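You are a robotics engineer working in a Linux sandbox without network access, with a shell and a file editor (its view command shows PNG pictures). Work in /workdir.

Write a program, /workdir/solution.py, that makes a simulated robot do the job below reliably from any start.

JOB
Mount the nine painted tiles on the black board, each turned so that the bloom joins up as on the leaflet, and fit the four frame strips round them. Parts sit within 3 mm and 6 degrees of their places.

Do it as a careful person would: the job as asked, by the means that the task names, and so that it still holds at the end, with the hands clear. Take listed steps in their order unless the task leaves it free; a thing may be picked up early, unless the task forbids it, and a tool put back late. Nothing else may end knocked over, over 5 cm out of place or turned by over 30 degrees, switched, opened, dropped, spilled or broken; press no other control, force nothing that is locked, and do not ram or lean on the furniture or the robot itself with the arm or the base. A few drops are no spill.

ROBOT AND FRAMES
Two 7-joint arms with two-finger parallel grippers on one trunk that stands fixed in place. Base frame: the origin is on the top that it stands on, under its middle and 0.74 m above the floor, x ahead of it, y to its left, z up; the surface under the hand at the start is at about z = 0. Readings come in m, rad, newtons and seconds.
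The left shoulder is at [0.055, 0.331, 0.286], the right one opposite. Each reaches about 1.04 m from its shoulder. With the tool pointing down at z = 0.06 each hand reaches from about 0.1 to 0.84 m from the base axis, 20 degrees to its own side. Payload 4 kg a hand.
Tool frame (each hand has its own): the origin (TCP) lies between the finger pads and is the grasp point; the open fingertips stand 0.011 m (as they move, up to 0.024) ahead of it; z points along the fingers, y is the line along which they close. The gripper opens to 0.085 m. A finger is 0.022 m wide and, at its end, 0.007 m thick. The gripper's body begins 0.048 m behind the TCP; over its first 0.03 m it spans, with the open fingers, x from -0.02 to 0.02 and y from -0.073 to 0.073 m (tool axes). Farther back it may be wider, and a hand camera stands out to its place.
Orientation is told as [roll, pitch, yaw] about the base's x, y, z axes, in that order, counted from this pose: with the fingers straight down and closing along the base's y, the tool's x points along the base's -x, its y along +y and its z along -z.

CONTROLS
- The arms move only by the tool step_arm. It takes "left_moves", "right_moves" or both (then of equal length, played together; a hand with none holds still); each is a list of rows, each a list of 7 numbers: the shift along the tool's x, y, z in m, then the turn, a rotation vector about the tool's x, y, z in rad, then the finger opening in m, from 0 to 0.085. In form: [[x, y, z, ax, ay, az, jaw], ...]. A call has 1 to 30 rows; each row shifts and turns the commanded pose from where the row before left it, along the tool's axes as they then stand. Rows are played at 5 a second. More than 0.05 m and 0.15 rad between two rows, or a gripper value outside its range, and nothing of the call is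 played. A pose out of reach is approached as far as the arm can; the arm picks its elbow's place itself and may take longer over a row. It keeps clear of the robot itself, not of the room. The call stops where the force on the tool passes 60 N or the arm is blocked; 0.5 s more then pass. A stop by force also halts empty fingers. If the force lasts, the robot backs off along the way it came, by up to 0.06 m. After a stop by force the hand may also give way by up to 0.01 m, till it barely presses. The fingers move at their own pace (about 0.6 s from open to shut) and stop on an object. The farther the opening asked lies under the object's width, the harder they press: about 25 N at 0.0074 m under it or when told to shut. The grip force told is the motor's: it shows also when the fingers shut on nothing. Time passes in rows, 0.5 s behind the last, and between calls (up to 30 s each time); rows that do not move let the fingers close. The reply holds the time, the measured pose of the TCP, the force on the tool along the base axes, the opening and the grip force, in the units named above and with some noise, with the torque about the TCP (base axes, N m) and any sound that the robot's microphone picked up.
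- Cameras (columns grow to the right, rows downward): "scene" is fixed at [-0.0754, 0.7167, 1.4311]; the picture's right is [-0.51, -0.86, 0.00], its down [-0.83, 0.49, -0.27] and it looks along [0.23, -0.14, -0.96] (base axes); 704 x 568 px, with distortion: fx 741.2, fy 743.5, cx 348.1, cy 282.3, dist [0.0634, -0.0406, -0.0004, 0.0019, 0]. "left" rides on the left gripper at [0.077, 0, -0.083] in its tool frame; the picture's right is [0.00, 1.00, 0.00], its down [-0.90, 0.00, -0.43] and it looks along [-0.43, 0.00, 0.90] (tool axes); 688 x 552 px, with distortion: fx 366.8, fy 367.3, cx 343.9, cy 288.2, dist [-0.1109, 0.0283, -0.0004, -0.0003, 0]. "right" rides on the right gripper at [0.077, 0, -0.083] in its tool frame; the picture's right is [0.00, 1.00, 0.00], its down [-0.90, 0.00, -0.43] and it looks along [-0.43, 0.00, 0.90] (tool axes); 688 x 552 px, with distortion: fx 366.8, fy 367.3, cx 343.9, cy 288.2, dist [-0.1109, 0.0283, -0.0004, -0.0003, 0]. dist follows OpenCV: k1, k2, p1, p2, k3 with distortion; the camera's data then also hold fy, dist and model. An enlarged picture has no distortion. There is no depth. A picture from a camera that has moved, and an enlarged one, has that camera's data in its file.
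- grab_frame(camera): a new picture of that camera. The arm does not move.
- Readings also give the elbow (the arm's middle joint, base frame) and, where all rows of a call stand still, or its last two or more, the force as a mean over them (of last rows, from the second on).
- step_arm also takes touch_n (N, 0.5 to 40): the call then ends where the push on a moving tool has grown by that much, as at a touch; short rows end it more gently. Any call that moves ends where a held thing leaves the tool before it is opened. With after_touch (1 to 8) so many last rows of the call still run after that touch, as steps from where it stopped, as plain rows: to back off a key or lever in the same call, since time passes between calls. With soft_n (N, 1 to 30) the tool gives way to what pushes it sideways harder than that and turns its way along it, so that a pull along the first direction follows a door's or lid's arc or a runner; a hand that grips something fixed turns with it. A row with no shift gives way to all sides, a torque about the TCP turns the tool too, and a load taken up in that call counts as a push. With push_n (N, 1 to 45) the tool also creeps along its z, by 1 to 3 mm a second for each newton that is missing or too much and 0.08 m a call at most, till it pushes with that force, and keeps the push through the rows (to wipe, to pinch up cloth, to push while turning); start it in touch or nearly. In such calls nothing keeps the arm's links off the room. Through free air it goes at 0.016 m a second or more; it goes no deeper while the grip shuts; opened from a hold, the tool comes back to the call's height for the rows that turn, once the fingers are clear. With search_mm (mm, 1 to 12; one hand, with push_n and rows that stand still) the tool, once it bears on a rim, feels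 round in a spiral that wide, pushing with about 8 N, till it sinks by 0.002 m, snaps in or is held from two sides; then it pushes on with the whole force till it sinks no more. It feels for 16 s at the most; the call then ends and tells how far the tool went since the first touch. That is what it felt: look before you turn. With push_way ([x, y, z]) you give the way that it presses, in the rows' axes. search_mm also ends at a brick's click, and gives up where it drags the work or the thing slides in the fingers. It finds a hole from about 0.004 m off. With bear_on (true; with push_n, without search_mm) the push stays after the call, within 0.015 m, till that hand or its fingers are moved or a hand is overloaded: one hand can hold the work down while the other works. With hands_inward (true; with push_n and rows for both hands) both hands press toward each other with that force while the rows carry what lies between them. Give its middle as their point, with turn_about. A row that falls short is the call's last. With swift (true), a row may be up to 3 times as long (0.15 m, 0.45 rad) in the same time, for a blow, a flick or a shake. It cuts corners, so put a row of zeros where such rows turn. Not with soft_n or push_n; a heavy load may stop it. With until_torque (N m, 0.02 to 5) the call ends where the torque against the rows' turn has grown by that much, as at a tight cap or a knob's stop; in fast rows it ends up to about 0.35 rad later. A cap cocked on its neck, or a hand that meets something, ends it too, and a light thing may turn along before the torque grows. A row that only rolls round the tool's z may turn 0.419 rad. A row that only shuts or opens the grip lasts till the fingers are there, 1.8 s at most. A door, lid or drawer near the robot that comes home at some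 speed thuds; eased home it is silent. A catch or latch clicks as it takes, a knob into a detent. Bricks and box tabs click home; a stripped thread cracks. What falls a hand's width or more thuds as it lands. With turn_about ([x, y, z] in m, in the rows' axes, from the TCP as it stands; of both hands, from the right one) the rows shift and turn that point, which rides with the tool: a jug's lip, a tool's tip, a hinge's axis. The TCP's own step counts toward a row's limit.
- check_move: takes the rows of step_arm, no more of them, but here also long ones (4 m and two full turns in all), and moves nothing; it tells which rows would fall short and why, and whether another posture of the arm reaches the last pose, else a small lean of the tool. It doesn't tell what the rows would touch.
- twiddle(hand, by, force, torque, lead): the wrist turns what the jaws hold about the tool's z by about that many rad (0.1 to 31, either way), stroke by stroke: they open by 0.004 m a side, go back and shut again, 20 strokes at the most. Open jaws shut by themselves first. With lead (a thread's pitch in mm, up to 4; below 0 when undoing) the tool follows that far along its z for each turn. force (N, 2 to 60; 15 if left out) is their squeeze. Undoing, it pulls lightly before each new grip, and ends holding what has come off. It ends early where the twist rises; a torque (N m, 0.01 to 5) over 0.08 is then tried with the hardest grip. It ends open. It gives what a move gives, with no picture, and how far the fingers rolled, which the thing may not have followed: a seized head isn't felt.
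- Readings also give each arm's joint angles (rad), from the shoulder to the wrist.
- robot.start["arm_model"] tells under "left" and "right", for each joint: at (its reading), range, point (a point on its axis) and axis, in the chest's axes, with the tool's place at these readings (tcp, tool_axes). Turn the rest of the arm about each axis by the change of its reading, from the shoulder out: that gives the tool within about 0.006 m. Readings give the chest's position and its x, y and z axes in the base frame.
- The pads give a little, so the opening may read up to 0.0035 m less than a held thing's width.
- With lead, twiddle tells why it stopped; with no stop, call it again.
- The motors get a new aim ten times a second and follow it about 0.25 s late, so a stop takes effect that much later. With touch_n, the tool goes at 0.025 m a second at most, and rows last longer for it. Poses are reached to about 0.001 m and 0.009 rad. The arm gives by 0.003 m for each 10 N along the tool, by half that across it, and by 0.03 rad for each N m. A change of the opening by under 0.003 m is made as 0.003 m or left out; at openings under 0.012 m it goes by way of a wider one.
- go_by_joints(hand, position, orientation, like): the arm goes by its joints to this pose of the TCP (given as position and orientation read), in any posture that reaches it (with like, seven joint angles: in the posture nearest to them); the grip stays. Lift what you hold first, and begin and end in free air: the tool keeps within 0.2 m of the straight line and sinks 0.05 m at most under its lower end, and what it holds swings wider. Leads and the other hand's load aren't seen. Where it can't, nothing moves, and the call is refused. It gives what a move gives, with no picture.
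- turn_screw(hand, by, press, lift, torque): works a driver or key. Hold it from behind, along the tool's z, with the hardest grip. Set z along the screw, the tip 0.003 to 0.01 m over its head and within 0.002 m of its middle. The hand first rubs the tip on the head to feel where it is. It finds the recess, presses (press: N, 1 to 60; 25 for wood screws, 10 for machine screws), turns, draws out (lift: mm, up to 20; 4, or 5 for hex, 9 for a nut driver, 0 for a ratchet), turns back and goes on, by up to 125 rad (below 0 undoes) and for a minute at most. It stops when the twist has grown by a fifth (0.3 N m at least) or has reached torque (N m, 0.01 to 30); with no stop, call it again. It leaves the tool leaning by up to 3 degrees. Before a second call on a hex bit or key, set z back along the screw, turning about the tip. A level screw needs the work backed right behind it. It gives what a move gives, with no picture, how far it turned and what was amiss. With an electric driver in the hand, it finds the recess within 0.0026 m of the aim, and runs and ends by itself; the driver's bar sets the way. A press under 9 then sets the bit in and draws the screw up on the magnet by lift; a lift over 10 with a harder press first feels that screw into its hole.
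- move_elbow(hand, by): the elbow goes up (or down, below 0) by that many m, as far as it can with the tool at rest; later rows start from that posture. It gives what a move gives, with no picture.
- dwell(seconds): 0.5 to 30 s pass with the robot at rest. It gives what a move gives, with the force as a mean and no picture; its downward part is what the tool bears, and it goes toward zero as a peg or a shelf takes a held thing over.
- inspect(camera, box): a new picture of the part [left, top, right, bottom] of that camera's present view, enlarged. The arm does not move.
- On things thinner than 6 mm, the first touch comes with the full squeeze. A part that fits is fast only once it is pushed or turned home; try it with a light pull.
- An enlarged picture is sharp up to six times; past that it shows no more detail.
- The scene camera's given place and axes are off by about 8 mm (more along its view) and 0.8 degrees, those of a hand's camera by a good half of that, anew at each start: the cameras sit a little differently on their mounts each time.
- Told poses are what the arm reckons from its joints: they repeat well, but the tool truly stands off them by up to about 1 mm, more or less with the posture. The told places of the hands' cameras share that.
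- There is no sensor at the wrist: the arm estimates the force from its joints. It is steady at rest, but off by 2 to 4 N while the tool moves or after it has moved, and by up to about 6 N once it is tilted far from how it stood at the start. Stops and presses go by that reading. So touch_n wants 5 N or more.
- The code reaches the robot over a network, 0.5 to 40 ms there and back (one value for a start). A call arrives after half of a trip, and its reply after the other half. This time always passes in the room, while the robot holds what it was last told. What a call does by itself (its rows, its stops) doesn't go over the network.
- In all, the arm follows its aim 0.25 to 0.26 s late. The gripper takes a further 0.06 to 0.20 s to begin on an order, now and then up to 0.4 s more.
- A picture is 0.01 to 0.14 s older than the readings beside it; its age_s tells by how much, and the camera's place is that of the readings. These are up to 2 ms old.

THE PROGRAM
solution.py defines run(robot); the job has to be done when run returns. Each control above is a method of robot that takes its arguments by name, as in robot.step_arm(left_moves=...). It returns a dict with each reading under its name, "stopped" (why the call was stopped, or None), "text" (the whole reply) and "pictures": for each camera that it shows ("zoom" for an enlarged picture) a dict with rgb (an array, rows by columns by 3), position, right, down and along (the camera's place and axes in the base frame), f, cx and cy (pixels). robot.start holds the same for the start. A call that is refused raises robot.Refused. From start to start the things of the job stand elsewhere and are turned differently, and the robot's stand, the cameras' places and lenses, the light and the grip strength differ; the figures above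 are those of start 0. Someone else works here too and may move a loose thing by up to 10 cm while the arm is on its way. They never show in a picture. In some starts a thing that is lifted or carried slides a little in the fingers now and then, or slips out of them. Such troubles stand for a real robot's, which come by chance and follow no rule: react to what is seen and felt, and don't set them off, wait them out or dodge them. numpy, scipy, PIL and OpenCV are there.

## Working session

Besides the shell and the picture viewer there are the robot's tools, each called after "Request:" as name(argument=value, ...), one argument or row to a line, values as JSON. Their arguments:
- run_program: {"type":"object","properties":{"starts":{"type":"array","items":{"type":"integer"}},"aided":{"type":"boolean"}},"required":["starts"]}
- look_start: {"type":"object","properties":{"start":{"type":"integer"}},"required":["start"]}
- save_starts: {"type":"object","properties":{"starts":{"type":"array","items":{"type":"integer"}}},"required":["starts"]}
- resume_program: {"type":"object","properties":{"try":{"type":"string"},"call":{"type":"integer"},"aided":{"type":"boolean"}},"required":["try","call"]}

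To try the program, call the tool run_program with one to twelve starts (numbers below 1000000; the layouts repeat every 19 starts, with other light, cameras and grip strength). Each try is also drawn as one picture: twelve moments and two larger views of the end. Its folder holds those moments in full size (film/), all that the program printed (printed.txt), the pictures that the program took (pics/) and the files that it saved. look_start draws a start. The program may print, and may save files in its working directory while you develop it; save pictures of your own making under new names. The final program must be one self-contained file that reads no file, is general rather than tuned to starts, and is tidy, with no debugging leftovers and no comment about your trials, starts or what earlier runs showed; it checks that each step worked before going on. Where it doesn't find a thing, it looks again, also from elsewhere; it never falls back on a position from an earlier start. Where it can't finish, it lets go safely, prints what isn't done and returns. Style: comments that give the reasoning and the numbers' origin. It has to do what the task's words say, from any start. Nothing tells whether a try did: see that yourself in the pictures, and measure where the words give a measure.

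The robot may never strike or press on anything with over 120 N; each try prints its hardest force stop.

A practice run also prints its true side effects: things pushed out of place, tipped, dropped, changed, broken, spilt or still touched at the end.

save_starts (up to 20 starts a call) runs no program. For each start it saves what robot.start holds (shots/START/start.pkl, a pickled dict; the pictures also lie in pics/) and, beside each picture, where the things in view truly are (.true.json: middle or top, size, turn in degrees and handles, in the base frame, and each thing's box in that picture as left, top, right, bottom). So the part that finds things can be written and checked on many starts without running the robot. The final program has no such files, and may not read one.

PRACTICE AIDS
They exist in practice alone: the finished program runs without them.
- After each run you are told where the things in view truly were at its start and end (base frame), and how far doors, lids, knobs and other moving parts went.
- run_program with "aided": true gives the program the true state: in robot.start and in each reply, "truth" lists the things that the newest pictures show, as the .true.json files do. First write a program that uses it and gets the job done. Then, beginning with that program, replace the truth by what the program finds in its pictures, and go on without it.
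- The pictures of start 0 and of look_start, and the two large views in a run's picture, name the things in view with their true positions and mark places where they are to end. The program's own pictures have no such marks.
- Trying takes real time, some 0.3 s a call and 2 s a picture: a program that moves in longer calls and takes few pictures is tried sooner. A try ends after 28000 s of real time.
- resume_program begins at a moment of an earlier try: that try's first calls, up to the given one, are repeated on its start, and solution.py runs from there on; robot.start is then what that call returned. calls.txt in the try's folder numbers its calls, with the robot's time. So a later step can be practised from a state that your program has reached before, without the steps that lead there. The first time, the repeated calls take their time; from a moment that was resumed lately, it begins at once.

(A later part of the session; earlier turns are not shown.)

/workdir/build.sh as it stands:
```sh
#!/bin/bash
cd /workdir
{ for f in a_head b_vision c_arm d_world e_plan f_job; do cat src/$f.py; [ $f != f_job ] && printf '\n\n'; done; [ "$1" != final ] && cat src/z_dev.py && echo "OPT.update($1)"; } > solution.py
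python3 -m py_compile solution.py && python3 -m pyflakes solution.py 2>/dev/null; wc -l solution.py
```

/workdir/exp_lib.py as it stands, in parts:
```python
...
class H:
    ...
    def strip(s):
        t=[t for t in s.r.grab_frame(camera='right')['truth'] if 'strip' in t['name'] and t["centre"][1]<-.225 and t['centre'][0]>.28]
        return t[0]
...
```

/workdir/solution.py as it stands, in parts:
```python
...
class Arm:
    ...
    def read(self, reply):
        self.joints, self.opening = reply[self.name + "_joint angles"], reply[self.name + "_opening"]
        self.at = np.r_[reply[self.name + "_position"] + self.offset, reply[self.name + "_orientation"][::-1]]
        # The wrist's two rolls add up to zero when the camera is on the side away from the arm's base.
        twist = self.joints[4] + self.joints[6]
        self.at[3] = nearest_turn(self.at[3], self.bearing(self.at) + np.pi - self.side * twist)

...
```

```bash
cd /workdir && sed -n 1501,1810p solution.py
```

```text
        for turn in np.linspace(0.4, 2 * np.pi - 0.4, 6):
            if any(self.go(arm, arm.viewpoint(middle, 0.3, bearing + arm.side * turn, pitch))
                   for pitch in (0.3, 0, 0.55, -0.25)):
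                views.append(arm.look())
        if len(views) < 3:
            return
        board = world.board

        def locate(view, x):
            return inverse(view.told @ rigid(*x[:6])) @ board @ rigid(*x[6:])

        spread = [0.005] * 3 + [0.01] * 3 + [0.01, 0.01, 0.001, 0.03, 0, 0]
        x, seen, fits = fit_outlines(views, BOARD_OUTLINES, locate, spread, (0.012, *WIDE))
        if fits.sum() > 0.6 * seen.sum():
            arm.correction, arm.calibrated = rigid(*x[:6]), True
            world.set_board(board @ rigid(*x[6:]))

    def read_leaflet(self):
        """Cuts the nine paintings out of an enlarged picture of the view FROM ABOVE."""
        world = self.world
        for turn, pitch, arm in itertools.product((0, 0.5, -0.5, 0.9, -0.9), (-0.35, -0.1), self.arms[::-1]):
            tool = arm.viewpoint(world.panel[:3, 3], 0.3, numbers(world.panel)[3] + QUARTER + turn, pitch)
            if not (arm.calibrated and arm.reaches(tool)):
                continue
            self.turn_to(arm)
            panel = find_panel(view := arm.look()) if self.go(arm, tool) else None
            if panel is None:
                continue
            zoom = arm.look_closely(view, apply(panel, 1.2 * PANEL_CORNERS))
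            spread = (0.005,) * 3 + (0.05,) * 3
            panel, seen, fits = fit_pose([zoom], [("no blue", [PANEL_CORNERS])], panel, spread, NARROW)
            if fits[0] > 0.8 * seen[0]:
                world.panel = panel
                world.learn(Bloom(zoom, panel))
                return
        raise Trouble("the leaflet could not be read")

    def ready_arms(self):
        return sorted((arm for arm in self.arms if arm.calibrated), key=lambda arm: arm is not self.busy)

    def look_at(self, point, distance, pitches=(0.2, 0.5, -0.1, 0.75)):
        """Pictures of a point from one side after another, each taken when it is asked for."""
        for arm in self.ready_arms():
            for yaw in arm.at[3] + np.array([0, 1.5, -1.5, 3.0]):
                tools = [arm.viewpoint(point, distance, yaw, pitch) for pitch in pitches]
                if any(map(arm.reaches, tools)):
                    self.turn_to(arm)
                    if any(self.go(arm, tool) for tool in tools):
                        yield arm.look()

    def hunt(self, part):
        """Looks for a part round where it was last known: from above, then aslant for a tile on its edge.

        One picture leaves its height in doubt, so it is then measured from all sides at once.
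        """
        world, near = self.world, np.r_[part.pose[:2, 3], 0.01]
        for view in itertools.chain(self.look_at(near, 0.3), self.look_at(near, 0.3, (-0.4, -0.2))):
            world.find_parts([view], [part], fallen=True)
            if part.pose is not None:
                views = [view, *itertools.islice(self.look_at(part.pose[:3, 3], 0.28, (0, 0.2, 0.5, 0.75)), 4)]
                part.sure = world.track(views, part, fallen=True)
                if part.sure:
                    if part.lies_low:  # then it lies flat, which is surer than the fit's height and tilt
                        part.pose = rigid(*part.pose[:2, 3], part.size[2] / 2, numbers(part.pose)[3])
                    world.check_seat(part)
                    return
        part.pose = part.place = None

    def search(self, parts):
        """Looks for some parts on the whole table."""
        self.world.find_parts(self.sweep(), parts, fallen=True)
        for part in parts:
            part.searches += 1
            if part.pose is not None:
                self.hunt(part)

    def check_board(self, mounted=()):
        """Makes sure of the board's pose, and of the seats of some parts."""
        world = self.world
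        for view in self.look_at(apply(world.board, (0, 0, BOARD_TOP)), 0.32):
            if not (world.measure_board(view) or world.find_board([view]) and world.measure_board(view)):
                continue
            mounted = [part for part in mounted if not (world.track([view], part) and world.check_seat(part))]
            if not mounted:
                return
        for part in mounted:
            self.hunt(part)

    def pick(self, move):
        """Takes a part up; False if the look before the grasp calls for another plan."""
        world, arm, part = self.world, move.arm, move.part
        arm.jaw = move.opening
        arm.follow(move.approach, 0.04)
        view, expected = arm.look(), part.pose
        if not (part.sure or world.track([view], part)):
            self.hunt(part)
            return False
        for other in world.others(part):
            if other.place is None and not other.sure and apart(other.pose, part.pose)[0] < 0.12:
                world.track([view], other)
        tool, (distance, angle) = part.pose @ move.grasp, apart(part.pose, expected)
        if distance > 0.008 or angle > 0.1 or world.obstacles(part).room(tool, move.opening) < 0.002:
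            return False
        part.sure = False
        arm.settle(part.above(tool, 0.022))
        if arm.lower_to(tool):
            raise Trouble(f"a finger touched something beside {part.name}")
        move.grasp = centred(inverse(part.pose) @ arm.tool)
        arm.set_jaw(part.width - 0.012)  # far enough under the width for the full squeeze
        if not arm.holds(part.width):
            arm.set_jaw(move.opening)
            raise Trouble(f"the jaws did not close on {part.name}")
        move.origin, shift = rigid(*(move.lift[1] - move.lift[0])[:3, 3]) @ part.pose, arm.aim[:3] - expected[:3, 3]
        arm.follow([np.r_[pose[:3, 3] + shift, arm.aim[3:]] for pose in move.lift], 0.01)
        return True

    def in_hand(self, move):
        """Takes a picture and measures how the part sits in the fingers now; returns the picture."""
        part, view = move.part, move.arm.look()
        if not move.arm.holds(part.width):
            raise Trouble(f"{part.name} has left the fingers")
        if not part.toppled:  # which shows neither holes nor ends from here
            move.grasp = part.grasp_in(view, move.grasp)
        part.held_by(view.tool, move.grasp)
        return view

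    def carry(self, move):
        """Takes the held part to its goal's hover pose, and looks at it there."""
        arm, obstacles = move.arm, self.world.obstacles(move.part)
        path = carry_way(arm, obstacles, move.part, move.grasp, arm.at, move.goal @ move.hover, lenient=True)
        if not path:
            raise Trouble(f"there is no clear way for {move.part.name}")
        arm.follow(path)
        return self.in_hand(move)

    def has_entered(self, move, early):
        """Whether the held part is far enough down its peg or both its dowels to be let go."""
        part = move.part
        self.in_hand(move)
        return apply(part.pose, part.sockets)[:, 2].max() < BOARD_TOP + max(early + 0.002, 0.55 * part.guide)

    def seat(self, move):
        """Lowers a part onto its peg or dowels, as far as the fingers may go."""
        world, arm, part = self.world, move.arm, move.part
        for _ in range(3):
            if not world.measure_board(self.carry(move)):
                raise Trouble("the board is not where it was")
            move.goal = world.board @ part.places[move.place]
            seated = move.goal @ move.grasp
            early = early_release(world.obstacles(part), part, seated)
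            if early > 0.75 * part.guide:
                raise Trouble(f"the fingers have no room to mount {part.name}")
            arm.follow([arm.six(raised(seated, CARRY - BOARD_TOP), arm.at)], 0.012)
            arm.settle(raised(seated, part.guide + 0.003))
            release = raised(seated, early)
            touched = arm.lower_to(release)
            if self.has_entered(move, early):
                return
            if touched:
                arm.feel()
                arm.rise(max(release[2, 3] - arm.at[2], 0))
                if self.has_entered(move, early):
                    return
            arm.rise(part.guide)
        raise Trouble(f"{part.name} would not go down into its place")

    def set_down(self, move):
        """Lowers a part onto a free spot, till it surely touches."""
        self.carry(move)
        tool = move.goal @ move.grasp
        move.arm.settle(raised(tool, 0.025))
        move.arm.lower_to(raised(tool, -0.003))

    def tip_over(self, move):
        """Lets a strip that stands on its edge lean on the lower finger, and draws that finger from under it."""
        arm = move.arm
        arm.set_jaw(move.part.width + 0.003)
        arm.follow([arm.six(nudged(arm.tool, move.goal), arm.at)], 0.004)

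    def let_go(self, arm):
        arm.set_jaw(min(arm.opening + RELEASE, OPEN))
        arm.rise(LOOK)

    def review(self, move):
        """Looks at where a part that was let go has come to lie."""
        world, part = self.world, move.part
        move.arm.set_jaw(OPEN)
        view, part.pose = move.arm.look(), move.goal
        if move.place is not None:
            world.measure_board(view)
        if not part.toppled and world.track([view], part) and (move.place is None or world.check_seat(part)):
            return
        if part.is_tile and (tile := part.laid(move.goal)).toppled == 1:
            # On its edge it shows too little from above; the jaws will tell whether it is there.
            part.pose, part.toppled, part.sure = tile.pose, 1, True
        else:
            self.hunt(part)

    def carry_out(self, move):
        self.move = move
        if self.pick(move):
            self.in_hand(move)
            if move.place is None:
                self.set_down(move)
            else:
                self.seat(move)
            if on_edge(move.goal):
                self.tip_over(move)
            self.let_go(move.arm)
            self.review(move)
        self.move = None

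    def empty_hand(self):
        """After a move was broken off: puts back what the hand still holds, and withdraws it."""
        move, arm, part = self.move, self.move.arm, self.move.part
        placed = False
        if move.origin is not None and arm.holds(part.width):
            move.goal, move.hover = move.origin, rigid(z=CARRY)
            lowest = apply(arm.tool @ inverse(move.grasp), part.body)[:, 2].min()
            placed = attempt(arm.rise, max(0, CARRY - lowest)) and attempt(self.set_down, move)
        if arm.grips and not placed and arm.at[2] > TILE[2] + 0.004:
            arm.lower_to(raised(arm.tool, TILE[2] / 2 - arm.at[2]))
        if move.origin is not None:
            part.held_by(arm.tool, move.grasp)
            move.origin = None
        if arm.grips:
            self.let_go(arm)
        self.withdraw(arm, part)

    def withdraw(self, arm, part):
        """Lifts an empty hand clear: straight up, or the way it came down if something overhangs it."""
        obstacles, heights = self.world.obstacles(part), np.linspace(0, max(0, LOW - arm.at[2]), 10)[1:]
        ways = [[lift(arm.tool, z) for z in heights] for lift in (raised, part.above)]
        way = max(ways, key=lambda tools: min(0.003, *(obstacles.room(tool, arm.opening) for tool in tools)))
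        arm.follow([arm.six(way[-1], arm.at)], 0.012)

    def recover(self):
        """Empties the hand, and looks at what has become of the part and the board."""
        move = self.move
        self.empty_hand()
        move.part.mishaps, self.move = (*move.part.mishaps, move), None
        if move.part.pose is not None:
            self.hunt(move.part)
        self.check_board()

    def next_move(self):
        """Tiles go before strips, as on the leaflet; a detour over the table is the last choice."""
        for arm in self.arms:
            if arm.flipped:
                self.turn_to(arm)
                self.park(arm)
        loose = self.world.loose()
        known = [part for part in loose if part.pose is not None]
        due = [part for part in known if part.is_tile == loose[0].is_tile]
        due.sort(key=lambda part: len(part.mishaps) + part.put_off + 3 * part.lies_low)  # what lies on top goes first
        in_the_way = [part for part in known if part not in due and any(map(part.crowds, due))]
        for part, onto_board in [(part, True) for part in due] + [(part, False) for part in due + in_the_way]:
            if move := plan(self.world, part, self.ready_arms(), onto_board, self.turn_to):
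                return move
            part.put_off += 1
        return None

    def prepare(self):
        world = self.world
        views = self.survey()
        for arm in self.arms[::-1]:
            self.calibrate(arm, views)
        self.read_leaflet()
        world.find_disc(views)
        world.find_parts(views, world.parts, fallen=False)
        world.map_table()

    def step(self):
        """Does the next thing, or notes that there is nothing more to do."""
        world, loose = self.world, self.world.loose()
        if self.move:
            self.recover()
        elif lost := [part for part in loose if part.pose is None and not part.searches]:
            self.search(lost)  # before a hand can run into them
        elif not loose:
            self.check_board(world.parts)
            self.over = not world.loose()
        elif move := self.next_move():
            self.carry_out(move)
        elif min(part.searches for part in loose) < 3:
            self.search(loose)
        else:
            self.over = True

    def finish(self):
        if self.move:
            self.empty_hand()
        for arm in self.arms:
            self.park(arm)


def run(robot):
    job = Job(robot)
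    if any(attempt(job.prepare) for _ in range(2)):
        for _ in range(80):  # the 13 parts take 14 steps if all goes well, and each mishap two or more
            if not job.over:
                attempt(job.step)
    attempt(job.finish)
    if not job.world.parts:
        print("Not done: nothing is mounted, as the kit was not found.")
    for part in job.world.loose():
        print("Not done:", part.name, "is not mounted.")
```

```bash
cd /workdir && python3 - <<'E'
import re,glob
for f in sorted(glob.glob('src/[a-f]_*.py')):
    s=open(f).read()
    t=re.sub(r'\n{4,}','\n\n\n',s).strip('\n')+'\n'
    if t!=s: print('tidied',f); open(f,'w').write(t)
E
./build.sh final && cp solution.py final_053.py && python3 - <<'E'
import re
s=open('/workdir/solution.py').read()
print(len(re.findall(r'\n{4,}',s)), 'open(' in s, 'truth' in s)
E
```

```text
tidied src/a_head.py
tidied src/b_vision.py
1803 solution.py
0 False False
```

Request:
run_program(
  starts=[100019,100020,100021,100022,100023,100024,100025,100026,100027,100028],
)

```text
start 100019: the program ran to its end; ended at 651 s after 475 calls; force stops 0; side effects: none; picture: runs/053_start100019/film.png
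truly, at the start (base frame, m): black mounting board middle [0.368, -0.01, 0.018], turned -90.0 degrees; blue bloom tile middle [0.363, 0.353, 0.01], turned 162.0 degrees; purple bloom tile middle [0.255, 0.326, 0.01], turned 16.0 degrees; pink bloom tile middle [0.496, 0.369, 0.01], turned -110.0 degrees; teal bloom tile middle [0.444, 0.251, 0.01], turned -73.0 degrees; white bloom tile middle [0.166, 0.259, 0.01], turned -131.0 degrees; red bloom tile middle [0.128, 0.111, 0.01], turned 174.0 degrees; green bloom tile middle [0.349, 0.269, 0.01], turned 96.0 degrees; yellow bloom tile middle [0.33, 0.171, 0.01], turned 163.0 degrees; orange bloom tile middle [0.424, 0.16, 0.01], turned -38.0 degrees; oak frame strip middle [0.436, -0.18, 0.011], turned 172.0 degrees; oak frame strip middle [0.362, -0.237, 0.011], turned -179.0 degrees; oak frame strip middle [0.302, -0.298, 0.011], turned -9.0 degrees; oak frame strip middle [0.386, -0.44, 0.011], turned -168.0 degrees; leaflet middle [0.677, 0.006, 0.133], turned -89.0 degrees
truly, at the end (base frame, m): black mounting board middle [0.368, -0.01, 0.018], turned -90.0 degrees; blue bloom tile middle [0.302, 0.056, 0.023], turned -90.0 degrees; purple bloom tile middle [0.302, -0.01, 0.023], turned -90.0 degrees; pink bloom tile middle [0.303, -0.076, 0.023], turned -90.0 degrees; teal bloom tile middle [0.367, 0.056, 0.023], turned -90.0 degrees; white bloom tile middle [0.367, -0.01, 0.023], turned -90.0 degrees; red bloom tile middle [0.368, -0.075, 0.023], turned -90.0 degrees; green bloom tile middle [0.433, 0.056, 0.023], turned -90.0 degrees; yellow bloom tile middle [0.434, -0.01, 0.023], turned -90.0 degrees; orange bloom tile middle [0.434, -0.076, 0.023], turned -90.0 degrees; oak frame strip middle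 [0.368, -0.123, 0.024], turned 180.0 degrees; oak frame strip middle [0.368, 0.103, 0.024], turned 0.0 degrees; oak frame strip middle [0.255, -0.01, 0.024], turned 90.0 degrees; oak frame strip middle [0.481, -0.01, 0.024], turned -90.0 degrees; painted clock face middle [0.358, -0.535, 0.048], turned -90.0 degrees; face rest middle [0.358, -0.535, 0.023], turned -90.0 degrees
Trouble: a finger touched something beside the tile for row 1, column 1

start 100020: the program ran to its end; ended at 607 s after 445 calls; force stops 0; side effects: none; picture: runs/053_start100020/film.png
truly, at the start (base frame, m): black mounting board middle [0.35, -0.06, 0.018], turned -93.0 degrees; blue bloom tile middle [0.296, 0.399, 0.01], turned 153.0 degrees; purple bloom tile middle [0.388, 0.37, 0.01], turned -29.0 degrees; pink bloom tile middle [0.288, 0.309, 0.01], turned -40.0 degrees; teal bloom tile middle [0.127, -0.087, 0.01], turned 175.0 degrees; white bloom tile middle [0.403, 0.268, 0.01], turned 49.0 degrees; red bloom tile middle [0.443, 0.14, 0.01], turned -104.0 degrees; green bloom tile middle [0.356, 0.15, 0.01], turned -92.0 degrees; yellow bloom tile middle [0.619, 0.24, 0.01], turned -83.0 degrees; orange bloom tile middle [0.172, 0.148, 0.01], turned -41.0 degrees; oak frame strip middle [0.312, -0.246, 0.011], turned -1.0 degrees; oak frame strip middle [0.308, -0.289, 0.011], turned -177.0 degrees; oak frame strip middle [0.238, -0.368, 0.011], turned 11.0 degrees; oak frame strip middle [0.279, -0.459, 0.011], turned 172.0 degrees; leaflet middle [0.613, -0.11, 0.133], turned -94.0 degrees
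truly, at the end (base frame, m): black mounting board middle [0.35, -0.06, 0.018], turned -93.0 degrees; blue bloom tile middle [0.288, 0.01, 0.023], turned -93.0 degrees; purple bloom tile middle [0.285, -0.056, 0.023], turned -93.0 degrees; pink bloom tile middle [0.281, -0.122, 0.023], turned -94.0 degrees; teal bloom tile middle [0.353, 0.007, 0.023], turned -93.0 degrees; white bloom tile middle [0.351, -0.06, 0.023], turned -93.0 degrees; red bloom tile middle [0.347, -0.125, 0.023], turned -93.0 degrees; green bloom tile middle [0.419, 0.003, 0.023], turned -92.0 degrees; yellow bloom tile middle [0.417, -0.063, 0.023], turned -93.0 degrees; orange bloom tile middle [0.413, -0.129, 0.023], turned -93.0 degrees; oak frame strip middle [0.238, -0.054, 0.024], turned 87.0 degrees; oak frame strip middle [0.357, 0.053, 0.024], turned -3.0 degrees; oak frame strip middle [0.344, -0.172, 0.024], turned 177.0 degrees; oak frame strip middle [0.463, -0.066, 0.024], turned -93.0 degrees; painted clock face middle [0.308, -0.585, 0.048], turned -90.0 degrees; face rest middle [0.308, -0.585, 0.023], turned -90.0 degrees

start 100021: the program ran to its end; ended at 654 s after 467 calls; force stops 0; side effects: none; picture: runs/053_start100021/film.png
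truly, at the start (base frame, m): black mounting board middle [0.242, -0.081, 0.018], turned 177.0 degrees; blue bloom tile middle [0.323, 0.298, 0.01], turned 93.0 degrees; purple bloom tile middle [0.538, 0.349, 0.01], turned 34.0 degrees; pink bloom tile middle [0.087, 0.195, 0.01], turned 109.0 degrees; teal bloom tile middle [0.439, -0.136, 0.01], turned -105.0 degrees; white bloom tile middle [0.436, 0.203, 0.01], turned 33.0 degrees; red bloom tile middle [0.522, 0.031, 0.01], turned 170.0 degrees; green bloom tile middle [0.222, 0.369, 0.01], turned -177.0 degrees; yellow bloom tile middle [0.259, 0.181, 0.01], turned 93.0 degrees; orange bloom tile middle [0.269, 0.099, 0.01], turned -87.0 degrees; oak frame strip middle [0.349, -0.247, 0.011], turned 1.0 degrees; oak frame strip middle [0.366, -0.29, 0.011], turned 177.0 degrees; oak frame strip middle [0.358, -0.339, 0.011], turned -1.0 degrees; oak frame strip middle [0.399, -0.395, 0.011], turned -173.0 degrees; leaflet middle [0.671, -0.09, 0.133], turned -89.0 degrees; painted clock face middle [0.358, -0.585, 0.048], turned -90.0 degrees
truly, at the end (base frame, m): black mounting board middle [0.242, -0.081, 0.018], turned 177.0 degrees; blue bloom tile middle [0.18, -0.012, 0.023], turned -93.0 degrees; purple bloom tile middle [0.177, -0.078, 0.023], turned -94.0 degrees; pink bloom tile middle [0.172, -0.144, 0.023], turned -93.0 degrees; teal bloom tile middle [0.246, -0.015, 0.023], turned -93.0 degrees; white bloom tile middle [0.242, -0.081, 0.023], turned -93.0 degrees; red bloom tile middle [0.239, -0.148, 0.023], turned -93.0 degrees; green bloom tile middle [0.311, -0.019, 0.023], turned -94.0 degrees; yellow bloom tile middle [0.308, -0.085, 0.023], turned -93.0 degrees; orange bloom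 tile middle [0.305, -0.15, 0.023], turned -93.0 degrees; oak frame strip middle [0.129, -0.075, 0.024], turned 86.0 degrees; oak frame strip middle [0.249, 0.031, 0.024], turned -3.0 degrees; oak frame strip middle [0.355, -0.087, 0.024], turned -93.0 degrees; oak frame strip middle [0.236, -0.194, 0.024], turned 177.0 degrees; painted clock face middle [0.358, -0.585, 0.048], turned -90.0 degrees; face rest middle [0.358, -0.585, 0.023], turned -90.0 degrees
Trouble: a finger touched something beside the tile for row 1, column 2

start 100022: the program ran to its end; ended at 664 s after 472 calls; force stops 0; side effects: none; picture: runs/053_start100022/film.png
truly, at the start (base frame, m): black mounting board middle [0.4, -0.069, 0.018], turned -93.0 degrees; blue bloom tile middle [0.392, 0.267, 0.01], turned -48.0 degrees; purple bloom tile middle [0.538, 0.313, 0.01], turned 84.0 degrees; pink bloom tile middle [0.296, 0.309, 0.01], turned 17.0 degrees; teal bloom tile middle [0.276, 0.192, 0.01], turned -24.0 degrees; white bloom tile middle [0.083, 0.148, 0.01], turned 140.0 degrees; red bloom tile middle [0.294, 0.407, 0.01], turned -179.0 degrees; green bloom tile middle [0.211, 0.054, 0.01], turned -19.0 degrees; yellow bloom tile middle [0.425, 0.369, 0.01], turned 64.0 degrees; orange bloom tile middle [0.165, 0.289, 0.01], turned -144.0 degrees; oak frame strip middle [0.306, -0.23, 0.011], turned 0.0 degrees; oak frame strip middle [0.338, -0.298, 0.011], turned -177.0 degrees; oak frame strip middle [0.385, -0.364, 0.011], turned 175.0 degrees; oak frame strip middle [0.413, -0.479, 0.011], turned -169.0 degrees; leaflet middle [0.668, -0.023, 0.133], turned -94.0 degrees
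truly, at the end (base frame, m): black mounting board middle [0.4, -0.069, 0.018], turned -93.0 degrees; blue bloom tile middle [0.338, 0.001, 0.023], turned -93.0 degrees; purple bloom tile middle [0.335, -0.065, 0.023], turned -93.0 degrees; pink bloom tile middle [0.331, -0.131, 0.023], turned -93.0 degrees; teal bloom tile middle [0.404, -0.003, 0.023], turned -93.0 degrees; white bloom tile middle [0.401, -0.068, 0.023], turned -93.0 degrees; red bloom tile middle [0.396, -0.135, 0.023], turned -93.0 degrees; green bloom tile middle [0.469, -0.006, 0.023], turned -93.0 degrees; yellow bloom tile middle [0.467, -0.072, 0.023], turned -93.0 degrees; orange bloom tile middle [0.463, -0.138, 0.023], turned -93.0 degrees; oak frame strip middle [0.288, -0.063, 0.024], turned 87.0 degrees; oak frame strip middle [0.513, -0.074, 0.024], turned -93.0 degrees; oak frame strip middle [0.407, 0.044, 0.024], turned -3.0 degrees; oak frame strip middle [0.395, -0.181, 0.024], turned 177.0 degrees; painted clock face middle [0.358, -0.585, 0.048], turned -90.0 degrees; face rest middle [0.358, -0.585, 0.023], turned -90.0 degrees
Trouble: the jaws did not close on the tile for row 1, column 2

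start 100023: the program ran to its end; ended at 622 s after 458 calls; force stops 0; side effects: none; picture: runs/053_start100023/film.png
truly, at the start (base frame, m): black mounting board middle [0.362, -0.074, 0.018], turned -84.0 degrees; blue bloom tile middle [0.375, 0.403, 0.01], turned 108.0 degrees; purple bloom tile middle [0.572, 0.36, 0.01], turned 144.0 degrees; pink bloom tile middle [0.348, 0.26, 0.01], turned -35.0 degrees; teal bloom tile middle [0.547, 0.231, 0.01], turned 6.0 degrees; white bloom tile middle [0.089, 0.232, 0.01], turned -145.0 degrees; red bloom tile middle [0.439, 0.13, 0.01], turned 167.0 degrees; green bloom tile middle [0.281, 0.366, 0.01], turned 133.0 degrees; yellow bloom tile middle [0.364, 0.124, 0.01], turned -89.0 degrees; orange bloom tile middle [0.158, 0.09, 0.01], turned 0.0 degrees; oak frame strip middle [0.358, -0.235, 0.011], turned 0.0 degrees; oak frame strip middle [0.328, -0.29, 0.011], turned 0.0 degrees; oak frame strip middle [0.358, -0.339, 0.011], turned -1.0 degrees; oak frame strip middle [0.225, -0.418, 0.011], turned -179.0 degrees; leaflet middle [0.663, -0.066, 0.133], turned -90.0 degrees
truly, at the end (base frame, m): black mounting board middle [0.362, -0.074, 0.018], turned -84.0 degrees; blue bloom tile middle [0.29, -0.015, 0.023], turned -84.0 degrees; purple bloom tile middle [0.296, -0.081, 0.023], turned -84.0 degrees; pink bloom tile middle [0.304, -0.146, 0.023], turned -83.0 degrees; teal bloom tile middle [0.355, -0.008, 0.023], turned -84.0 degrees; white bloom tile middle [0.362, -0.074, 0.023], turned -84.0 degrees; red bloom tile middle [0.37, -0.139, 0.023], turned -84.0 degrees; green bloom tile middle [0.421, -0.001, 0.023], turned -84.0 degrees; yellow bloom tile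 middle [0.428, -0.066, 0.023], turned -84.0 degrees; orange bloom tile middle [0.435, -0.132, 0.023], turned -84.0 degrees; oak frame strip middle [0.374, -0.186, 0.024], turned -174.0 degrees; oak frame strip middle [0.25, -0.086, 0.024], turned 96.0 degrees; oak frame strip middle [0.35, 0.039, 0.024], turned 6.0 degrees; oak frame strip middle [0.475, -0.062, 0.024], turned -84.0 degrees; painted clock face middle [0.358, -0.585, 0.048], turned -90.0 degrees; face rest middle [0.358, -0.585, 0.023], turned -90.0 degrees

start 100024: the program ran to its end; ended at 731 s after 505 calls; force stops 0; side effects: none; picture: runs/053_start100024/film.png
truly, at the start (base frame, m): black mounting board middle [0.389, -0.001, 0.018], turned -89.0 degrees; purple bloom tile middle [0.464, 0.42, 0.01], turned 11.0 degrees; pink bloom tile middle [0.251, 0.185, 0.01], turned -90.0 degrees; teal bloom tile middle [0.526, 0.322, 0.01], turned -116.0 degrees; white bloom tile middle [0.5, 0.191, 0.01], turned 80.0 degrees; red bloom tile middle [0.268, 0.363, 0.01], turned 31.0 degrees; green bloom tile middle [0.189, -0.021, 0.01], turned 174.0 degrees; yellow bloom tile middle [0.416, 0.315, 0.01], turned 2.0 degrees; orange bloom tile middle [0.142, 0.259, 0.01], turned -173.0 degrees; oak frame strip middle [0.427, -0.175, 0.011], turned -4.0 degrees; oak frame strip middle [0.375, -0.228, 0.011], turned -179.0 degrees; oak frame strip middle [0.418, -0.28, 0.011], turned -4.0 degrees; oak frame strip middle [0.315, -0.406, 0.011], turned -167.0 degrees; leaflet middle [0.679, -0.115, 0.133], turned -88.0 degrees
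truly, at the end (base frame, m): black mounting board middle [0.389, -0.001, 0.018], turned -89.0 degrees; blue bloom tile middle [0.322, 0.064, 0.023], turned -89.0 degrees; purple bloom tile middle [0.324, -0.002, 0.023], turned -89.0 degrees; pink bloom tile middle [0.324, -0.068, 0.023], turned -89.0 degrees; teal bloom tile middle [0.389, 0.065, 0.023], turned -89.0 degrees; white bloom tile middle [0.39, -0.001, 0.023], turned -89.0 degrees; red bloom tile middle [0.39, -0.067, 0.023], turned -89.0 degrees; green bloom tile middle [0.454, 0.066, 0.023], turned -89.0 degrees; yellow bloom tile middle [0.456, 0.0, 0.023], turned -88.0 degrees; orange bloom tile middle [0.457, -0.066, 0.023], turned -89.0 degrees; oak frame strip middle [0.391, -0.114, 0.024], turned -179.0 degrees; oak frame strip middle [0.387, 0.112, 0.024], turned 1.0 degrees; oak frame strip middle [0.502, 0.0, 0.024], turned -89.0 degrees; oak frame strip middle [0.277, -0.003, 0.024], turned 91.0 degrees; painted clock face middle [0.358, -0.535, 0.048], turned -90.0 degrees; face rest middle [0.358, -0.535, 0.023], turned -90.0 degrees
Trouble: the jaws did not close on the tile for row 1, column 1
Trouble: the left arm did not arrive: stopped in row 16 (left hand): the held thing left the tool; the commanded pose is now the measured one
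Trouble: the right arm did not arrive: stopped in row 3 (right hand): the held thing left the tool; the commanded pose is now the measured one

start 100025: the program ran to its end; ended at 641 s after 449 calls; force stops 0; side effects: none; picture: runs/053_start100025/film.png
truly, at the start (base frame, m): black mounting board middle [0.245, 0.148, 0.018], turned 7.0 degrees; blue bloom tile middle [0.436, 0.453, 0.01], turned -159.0 degrees; purple bloom tile middle [0.561, 0.521, 0.01], turned -31.0 degrees; pink bloom tile middle [0.169, 0.421, 0.01], turned 22.0 degrees; teal bloom tile middle [0.517, 0.331, 0.01], turned 169.0 degrees; white bloom tile middle [0.141, 0.562, 0.01], turned 105.0 degrees; red bloom tile middle [0.319, 0.586, 0.01], turned 91.0 degrees; green bloom tile middle [0.357, 0.439, 0.01], turned 91.0 degrees; yellow bloom tile middle [0.438, 0.355, 0.01], turned 170.0 degrees; orange bloom tile middle [0.638, 0.397, 0.01], turned 138.0 degrees; oak frame strip middle [0.357, -0.171, 0.011], turned -19.0 degrees; oak frame strip middle [0.304, -0.049, 0.011], turned -5.0 degrees; oak frame strip middle [0.473, 0.106, 0.011], turned -94.0 degrees; oak frame strip middle [0.352, -0.285, 0.011], turned -4.0 degrees; leaflet middle [0.642, 0.024, 0.133], turned -100.0 degrees
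truly, at the end (base frame, m): black mounting board middle [0.245, 0.148, 0.018], turned 7.0 degrees; blue bloom tile middle [0.172, 0.206, 0.023], turned -83.0 degrees; purple bloom tile middle [0.18, 0.141, 0.023], turned -84.0 degrees; pink bloom tile middle [0.187, 0.076, 0.023], turned -83.0 degrees; teal bloom tile middle [0.237, 0.214, 0.023], turned -83.0 degrees; white bloom tile middle [0.246, 0.149, 0.023], turned -83.0 degrees; red bloom tile middle [0.253, 0.083, 0.023], turned -84.0 degrees; green bloom tile middle [0.303, 0.222, 0.023], turned -83.0 degrees; yellow bloom tile middle [0.311, 0.157, 0.023], turned -83.0 degrees; orange bloom tile middle [0.319, 0.091, 0.023], turned -82.0 degrees; oak frame strip middle [0.232, 0.261, 0.024], turned 7.0 degrees; oak frame strip middle [0.259, 0.036, 0.024], turned -173.0 degrees; oak frame strip middle [0.358, 0.161, 0.024], turned -83.0 degrees; oak frame strip middle [0.133, 0.135, 0.024], turned 97.0 degrees; clock movement middle [0.268, -0.775, 0.025], turned -84.0 degrees; pin holder middle [0.403, -0.833, 0.013], turned -90.0 degrees

start 100026: the program ran to its end; ended at 681 s after 473 calls; force stops 0; side effects: none; picture: runs/053_start100026/film.png
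truly, at the start (base frame, m): black mounting board middle [0.326, 0.069, 0.018], turned 178.0 degrees; blue bloom tile middle [0.14, 0.174, 0.01], turned 116.0 degrees; purple bloom tile middle [0.373, 0.39, 0.01], turned 92.0 degrees; pink bloom tile middle [0.395, 0.465, 0.01], turned -14.0 degrees; teal bloom tile middle [0.49, 0.383, 0.01], turned -17.0 degrees; white bloom tile middle [0.234, 0.394, 0.01], turned -169.0 degrees; red bloom tile middle [0.501, 0.252, 0.01], turned 75.0 degrees; yellow bloom tile middle [0.528, 0.482, 0.01], turned -61.0 degrees; orange bloom tile middle [0.255, 0.285, 0.01], turned -159.0 degrees; oak frame strip middle [0.363, -0.09, 0.011], turned -1.0 degrees; oak frame strip middle [0.381, -0.14, 0.011], turned -176.0 degrees; oak frame strip middle [0.358, -0.189, 0.011], turned -1.0 degrees; oak frame strip middle [0.236, -0.241, 0.011], turned 6.0 degrees; leaflet middle [0.666, 0.193, 0.133], turned -92.0 degrees
truly, at the end (base frame, m): black mounting board middle [0.326, 0.069, 0.018], turned 178.0 degrees; blue bloom tile middle [0.262, 0.138, 0.023], turned -92.0 degrees; purple bloom tile middle [0.26, 0.071, 0.023], turned -93.0 degrees; pink bloom tile middle [0.257, 0.005, 0.023], turned -92.0 degrees; teal bloom tile middle [0.328, 0.136, 0.023], turned -92.0 degrees; white bloom tile middle [0.326, 0.07, 0.023], turned -92.0 degrees; red bloom tile middle [0.324, 0.003, 0.023], turned -92.0 degrees; green bloom tile middle [0.394, 0.133, 0.023], turned -92.0 degrees; yellow bloom tile middle [0.392, 0.067, 0.023], turned -93.0 degrees; orange bloom tile middle [0.39, 0.001, 0.023], turned -92.0 degrees; oak frame strip middle [0.213, 0.073, 0.024], turned 88.0 degrees; oak frame strip middle [0.439,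 0.065, 0.024], turned -92.0 degrees; oak frame strip middle [0.331, 0.182, 0.024], turned -2.0 degrees; oak frame strip middle [0.322, -0.044, 0.024], turned 178.0 degrees; clock movement middle [0.268, -0.825, 0.025], turned -84.0 degrees; painted clock face middle [0.358, -0.435, 0.048], turned -90.0 degrees

start 100027: the program ran to its end; ended at 788 s after 510 calls; force stops 0; side effects: none; picture: runs/053_start100027/film.png
truly, at the start (base frame, m): black mounting board middle [0.412, 0.018, 0.018], turned -90.0 degrees; blue bloom tile middle [0.346, 0.264, 0.01], turned 50.0 degrees; purple bloom tile middle [0.158, 0.277, 0.01], turned -66.0 degrees; pink bloom tile middle [0.193, 0.465, 0.01], turned -16.0 degrees; teal bloom tile middle [0.252, 0.303, 0.01], turned 94.0 degrees; white bloom tile middle [0.559, 0.395, 0.01], turned -93.0 degrees; red bloom tile middle [0.443, 0.253, 0.01], turned 21.0 degrees; green bloom tile middle [0.443, 0.501, 0.01], turned -20.0 degrees; orange bloom tile middle [0.342, 0.413, 0.01], turned 110.0 degrees; oak frame strip middle [0.335, -0.133, 0.011], turned -2.0 degrees; oak frame strip middle [0.23, -0.224, 0.011], turned 176.0 degrees; oak frame strip middle [0.368, -0.405, 0.011], turned -6.0 degrees; oak frame strip middle [0.333, -0.308, 0.011], turned -171.0 degrees; leaflet middle [0.662, 0.131, 0.133], turned -91.0 degrees
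truly, at the end (base frame, m): black mounting board middle [0.412, 0.018, 0.018], turned -90.0 degrees; blue bloom tile middle [0.346, 0.084, 0.023], turned -90.0 degrees; purple bloom tile middle [0.346, 0.018, 0.023], turned -90.0 degrees; pink bloom tile middle [0.347, -0.048, 0.023], turned -90.0 degrees; teal bloom tile middle [0.412, 0.084, 0.023], turned -89.0 degrees; white bloom tile middle [0.413, 0.019, 0.023], turned -90.0 degrees; red bloom tile middle [0.413, -0.047, 0.023], turned -90.0 degrees; green bloom tile middle [0.479, 0.085, 0.023], turned -89.0 degrees; yellow bloom tile middle [0.478, 0.019, 0.023], turned -90.0 degrees; orange bloom tile middle [0.478, -0.047, 0.023], turned -90.0 degrees; oak frame strip middle [0.299, 0.018, 0.024], turned 90.0 degrees; oak frame strip middle [0.412, -0.095, 0.024], turned 180.0 degrees; oak frame strip middle [0.525, 0.019, 0.024], turned -90.0 degrees; oak frame strip middle [0.413, 0.131, 0.024], turned 0.0 degrees; painted clock face middle [0.358, -0.485, 0.048], turned -90.0 degrees; face rest middle [0.358, -0.485, 0.023], turned -90.0 degrees
Trouble: the jaws did not close on frame strip 4

start 100028: the program ran to its end; ended at 854 s after 551 calls; force stops 0; side effects: none; picture: runs/053_start100028/film.png
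truly, at the start (base frame, m): black mounting board middle [0.234, 0.129, 0.018], turned -98.0 degrees; blue bloom tile middle [0.232, 0.333, 0.01], turned 65.0 degrees; purple bloom tile middle [0.371, 0.443, 0.01], turned 118.0 degrees; pink bloom tile middle [0.268, 0.458, 0.01], turned -159.0 degrees; teal bloom tile middle [0.447, 0.291, 0.01], turned -115.0 degrees; white bloom tile middle [0.268, 0.556, 0.01], turned 5.0 degrees; red bloom tile middle [0.493, 0.414, 0.01], turned 165.0 degrees; green bloom tile middle [0.076, 0.445, 0.01], turned 150.0 degrees; yellow bloom tile middle [0.36, 0.585, 0.01], turned 70.0 degrees; orange bloom tile middle [0.616, 0.461, 0.01], turned 136.0 degrees; oak frame strip middle [0.358, -0.035, 0.011], turned 0.0 degrees; oak frame strip middle [0.348, -0.077, 0.011], turned 0.0 degrees; oak frame strip middle [0.406, -0.124, 0.011], turned -4.0 degrees; oak frame strip middle [0.315, -0.231, 0.011], turned 148.0 degrees; leaflet middle [0.63, 0.135, 0.133], turned -84.0 degrees
truly, at the end (base frame, m): black mounting board middle [0.234, 0.129, 0.018], turned -98.0 degrees; blue bloom tile middle [0.179, 0.204, 0.023], turned -98.0 degrees; purple bloom tile middle [0.169, 0.138, 0.023], turned -98.0 degrees; pink bloom tile middle [0.159, 0.074, 0.023], turned -99.0 degrees; teal bloom tile middle [0.244, 0.194, 0.023], turned -98.0 degrees; white bloom tile middle [0.234, 0.129, 0.023], turned -98.0 degrees; red bloom tile middle [0.225, 0.064, 0.023], turned -99.0 degrees; green bloom tile middle [0.309, 0.184, 0.023], turned -99.0 degrees; yellow bloom tile middle [0.299, 0.119, 0.023], turned -98.0 degrees; orange bloom tile middle [0.29, 0.054, 0.023], turned -98.0 degrees; oak frame strip middle [0.346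, 0.112, 0.024], turned -99.0 degrees; oak frame strip middle [0.251, 0.241, 0.024], turned -8.0 degrees; oak frame strip middle [0.217, 0.017, 0.024], turned 172.0 degrees; oak frame strip middle [0.122, 0.146, 0.024], turned 81.0 degrees; clock movement middle [0.268, -0.775, 0.025], turned -84.0 degrees; pin holder middle [0.403, -0.833, 0.013], turned -90.0 degrees
Trouble: the left arm did not arrive: stopped in row 7 (left hand): the held thing left the tool; the commanded pose is now the measured one
Trouble: the left arm did not arrive: stopped in row 6 (left hand): the held thing left the tool; the commanded pose is now the measured one
```

```bash
cd /workdir && ls runs/053_start100019 runs/053_start100019/film | head -40 && python3 - <<'E'
import glob,cv2,numpy as np
ims=[]
for d in sorted(glob.glob('runs/053_start*')):
    p=sorted(glob.glob(d+'/pics/*.png'),key=lambda s:int(s.split('/')[-1].split('_')[0]))[-1]
    im=cv2.resize(cv2.imread(p),(400,321),interpolation=cv2.INTER_AREA)
    cv2.putText(im,d[-6:],(5,20),0,0.7,(0,255,255),2); ims.append(im)
while len(ims)%4: ims.append(np.zeros_like(ims[0]))
cv2.imwrite('v/end053.png',np.vstack([np.hstack(ims[i:i+4]) for i in range(0,len(ims),4)]))
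E
```

```text
runs/053_start100019:
calls.txt
film
film.png
pics
printed.txt
solution.py

runs/053_start100019/film:
00_0s.png
01_24s.png
02_54s.png
03_78s.png
04_109s.png
05_165s.png
06_222s.png
07_277s.png
08_342s.png
09_424s.png
10_554s.png
11_651s.png
```

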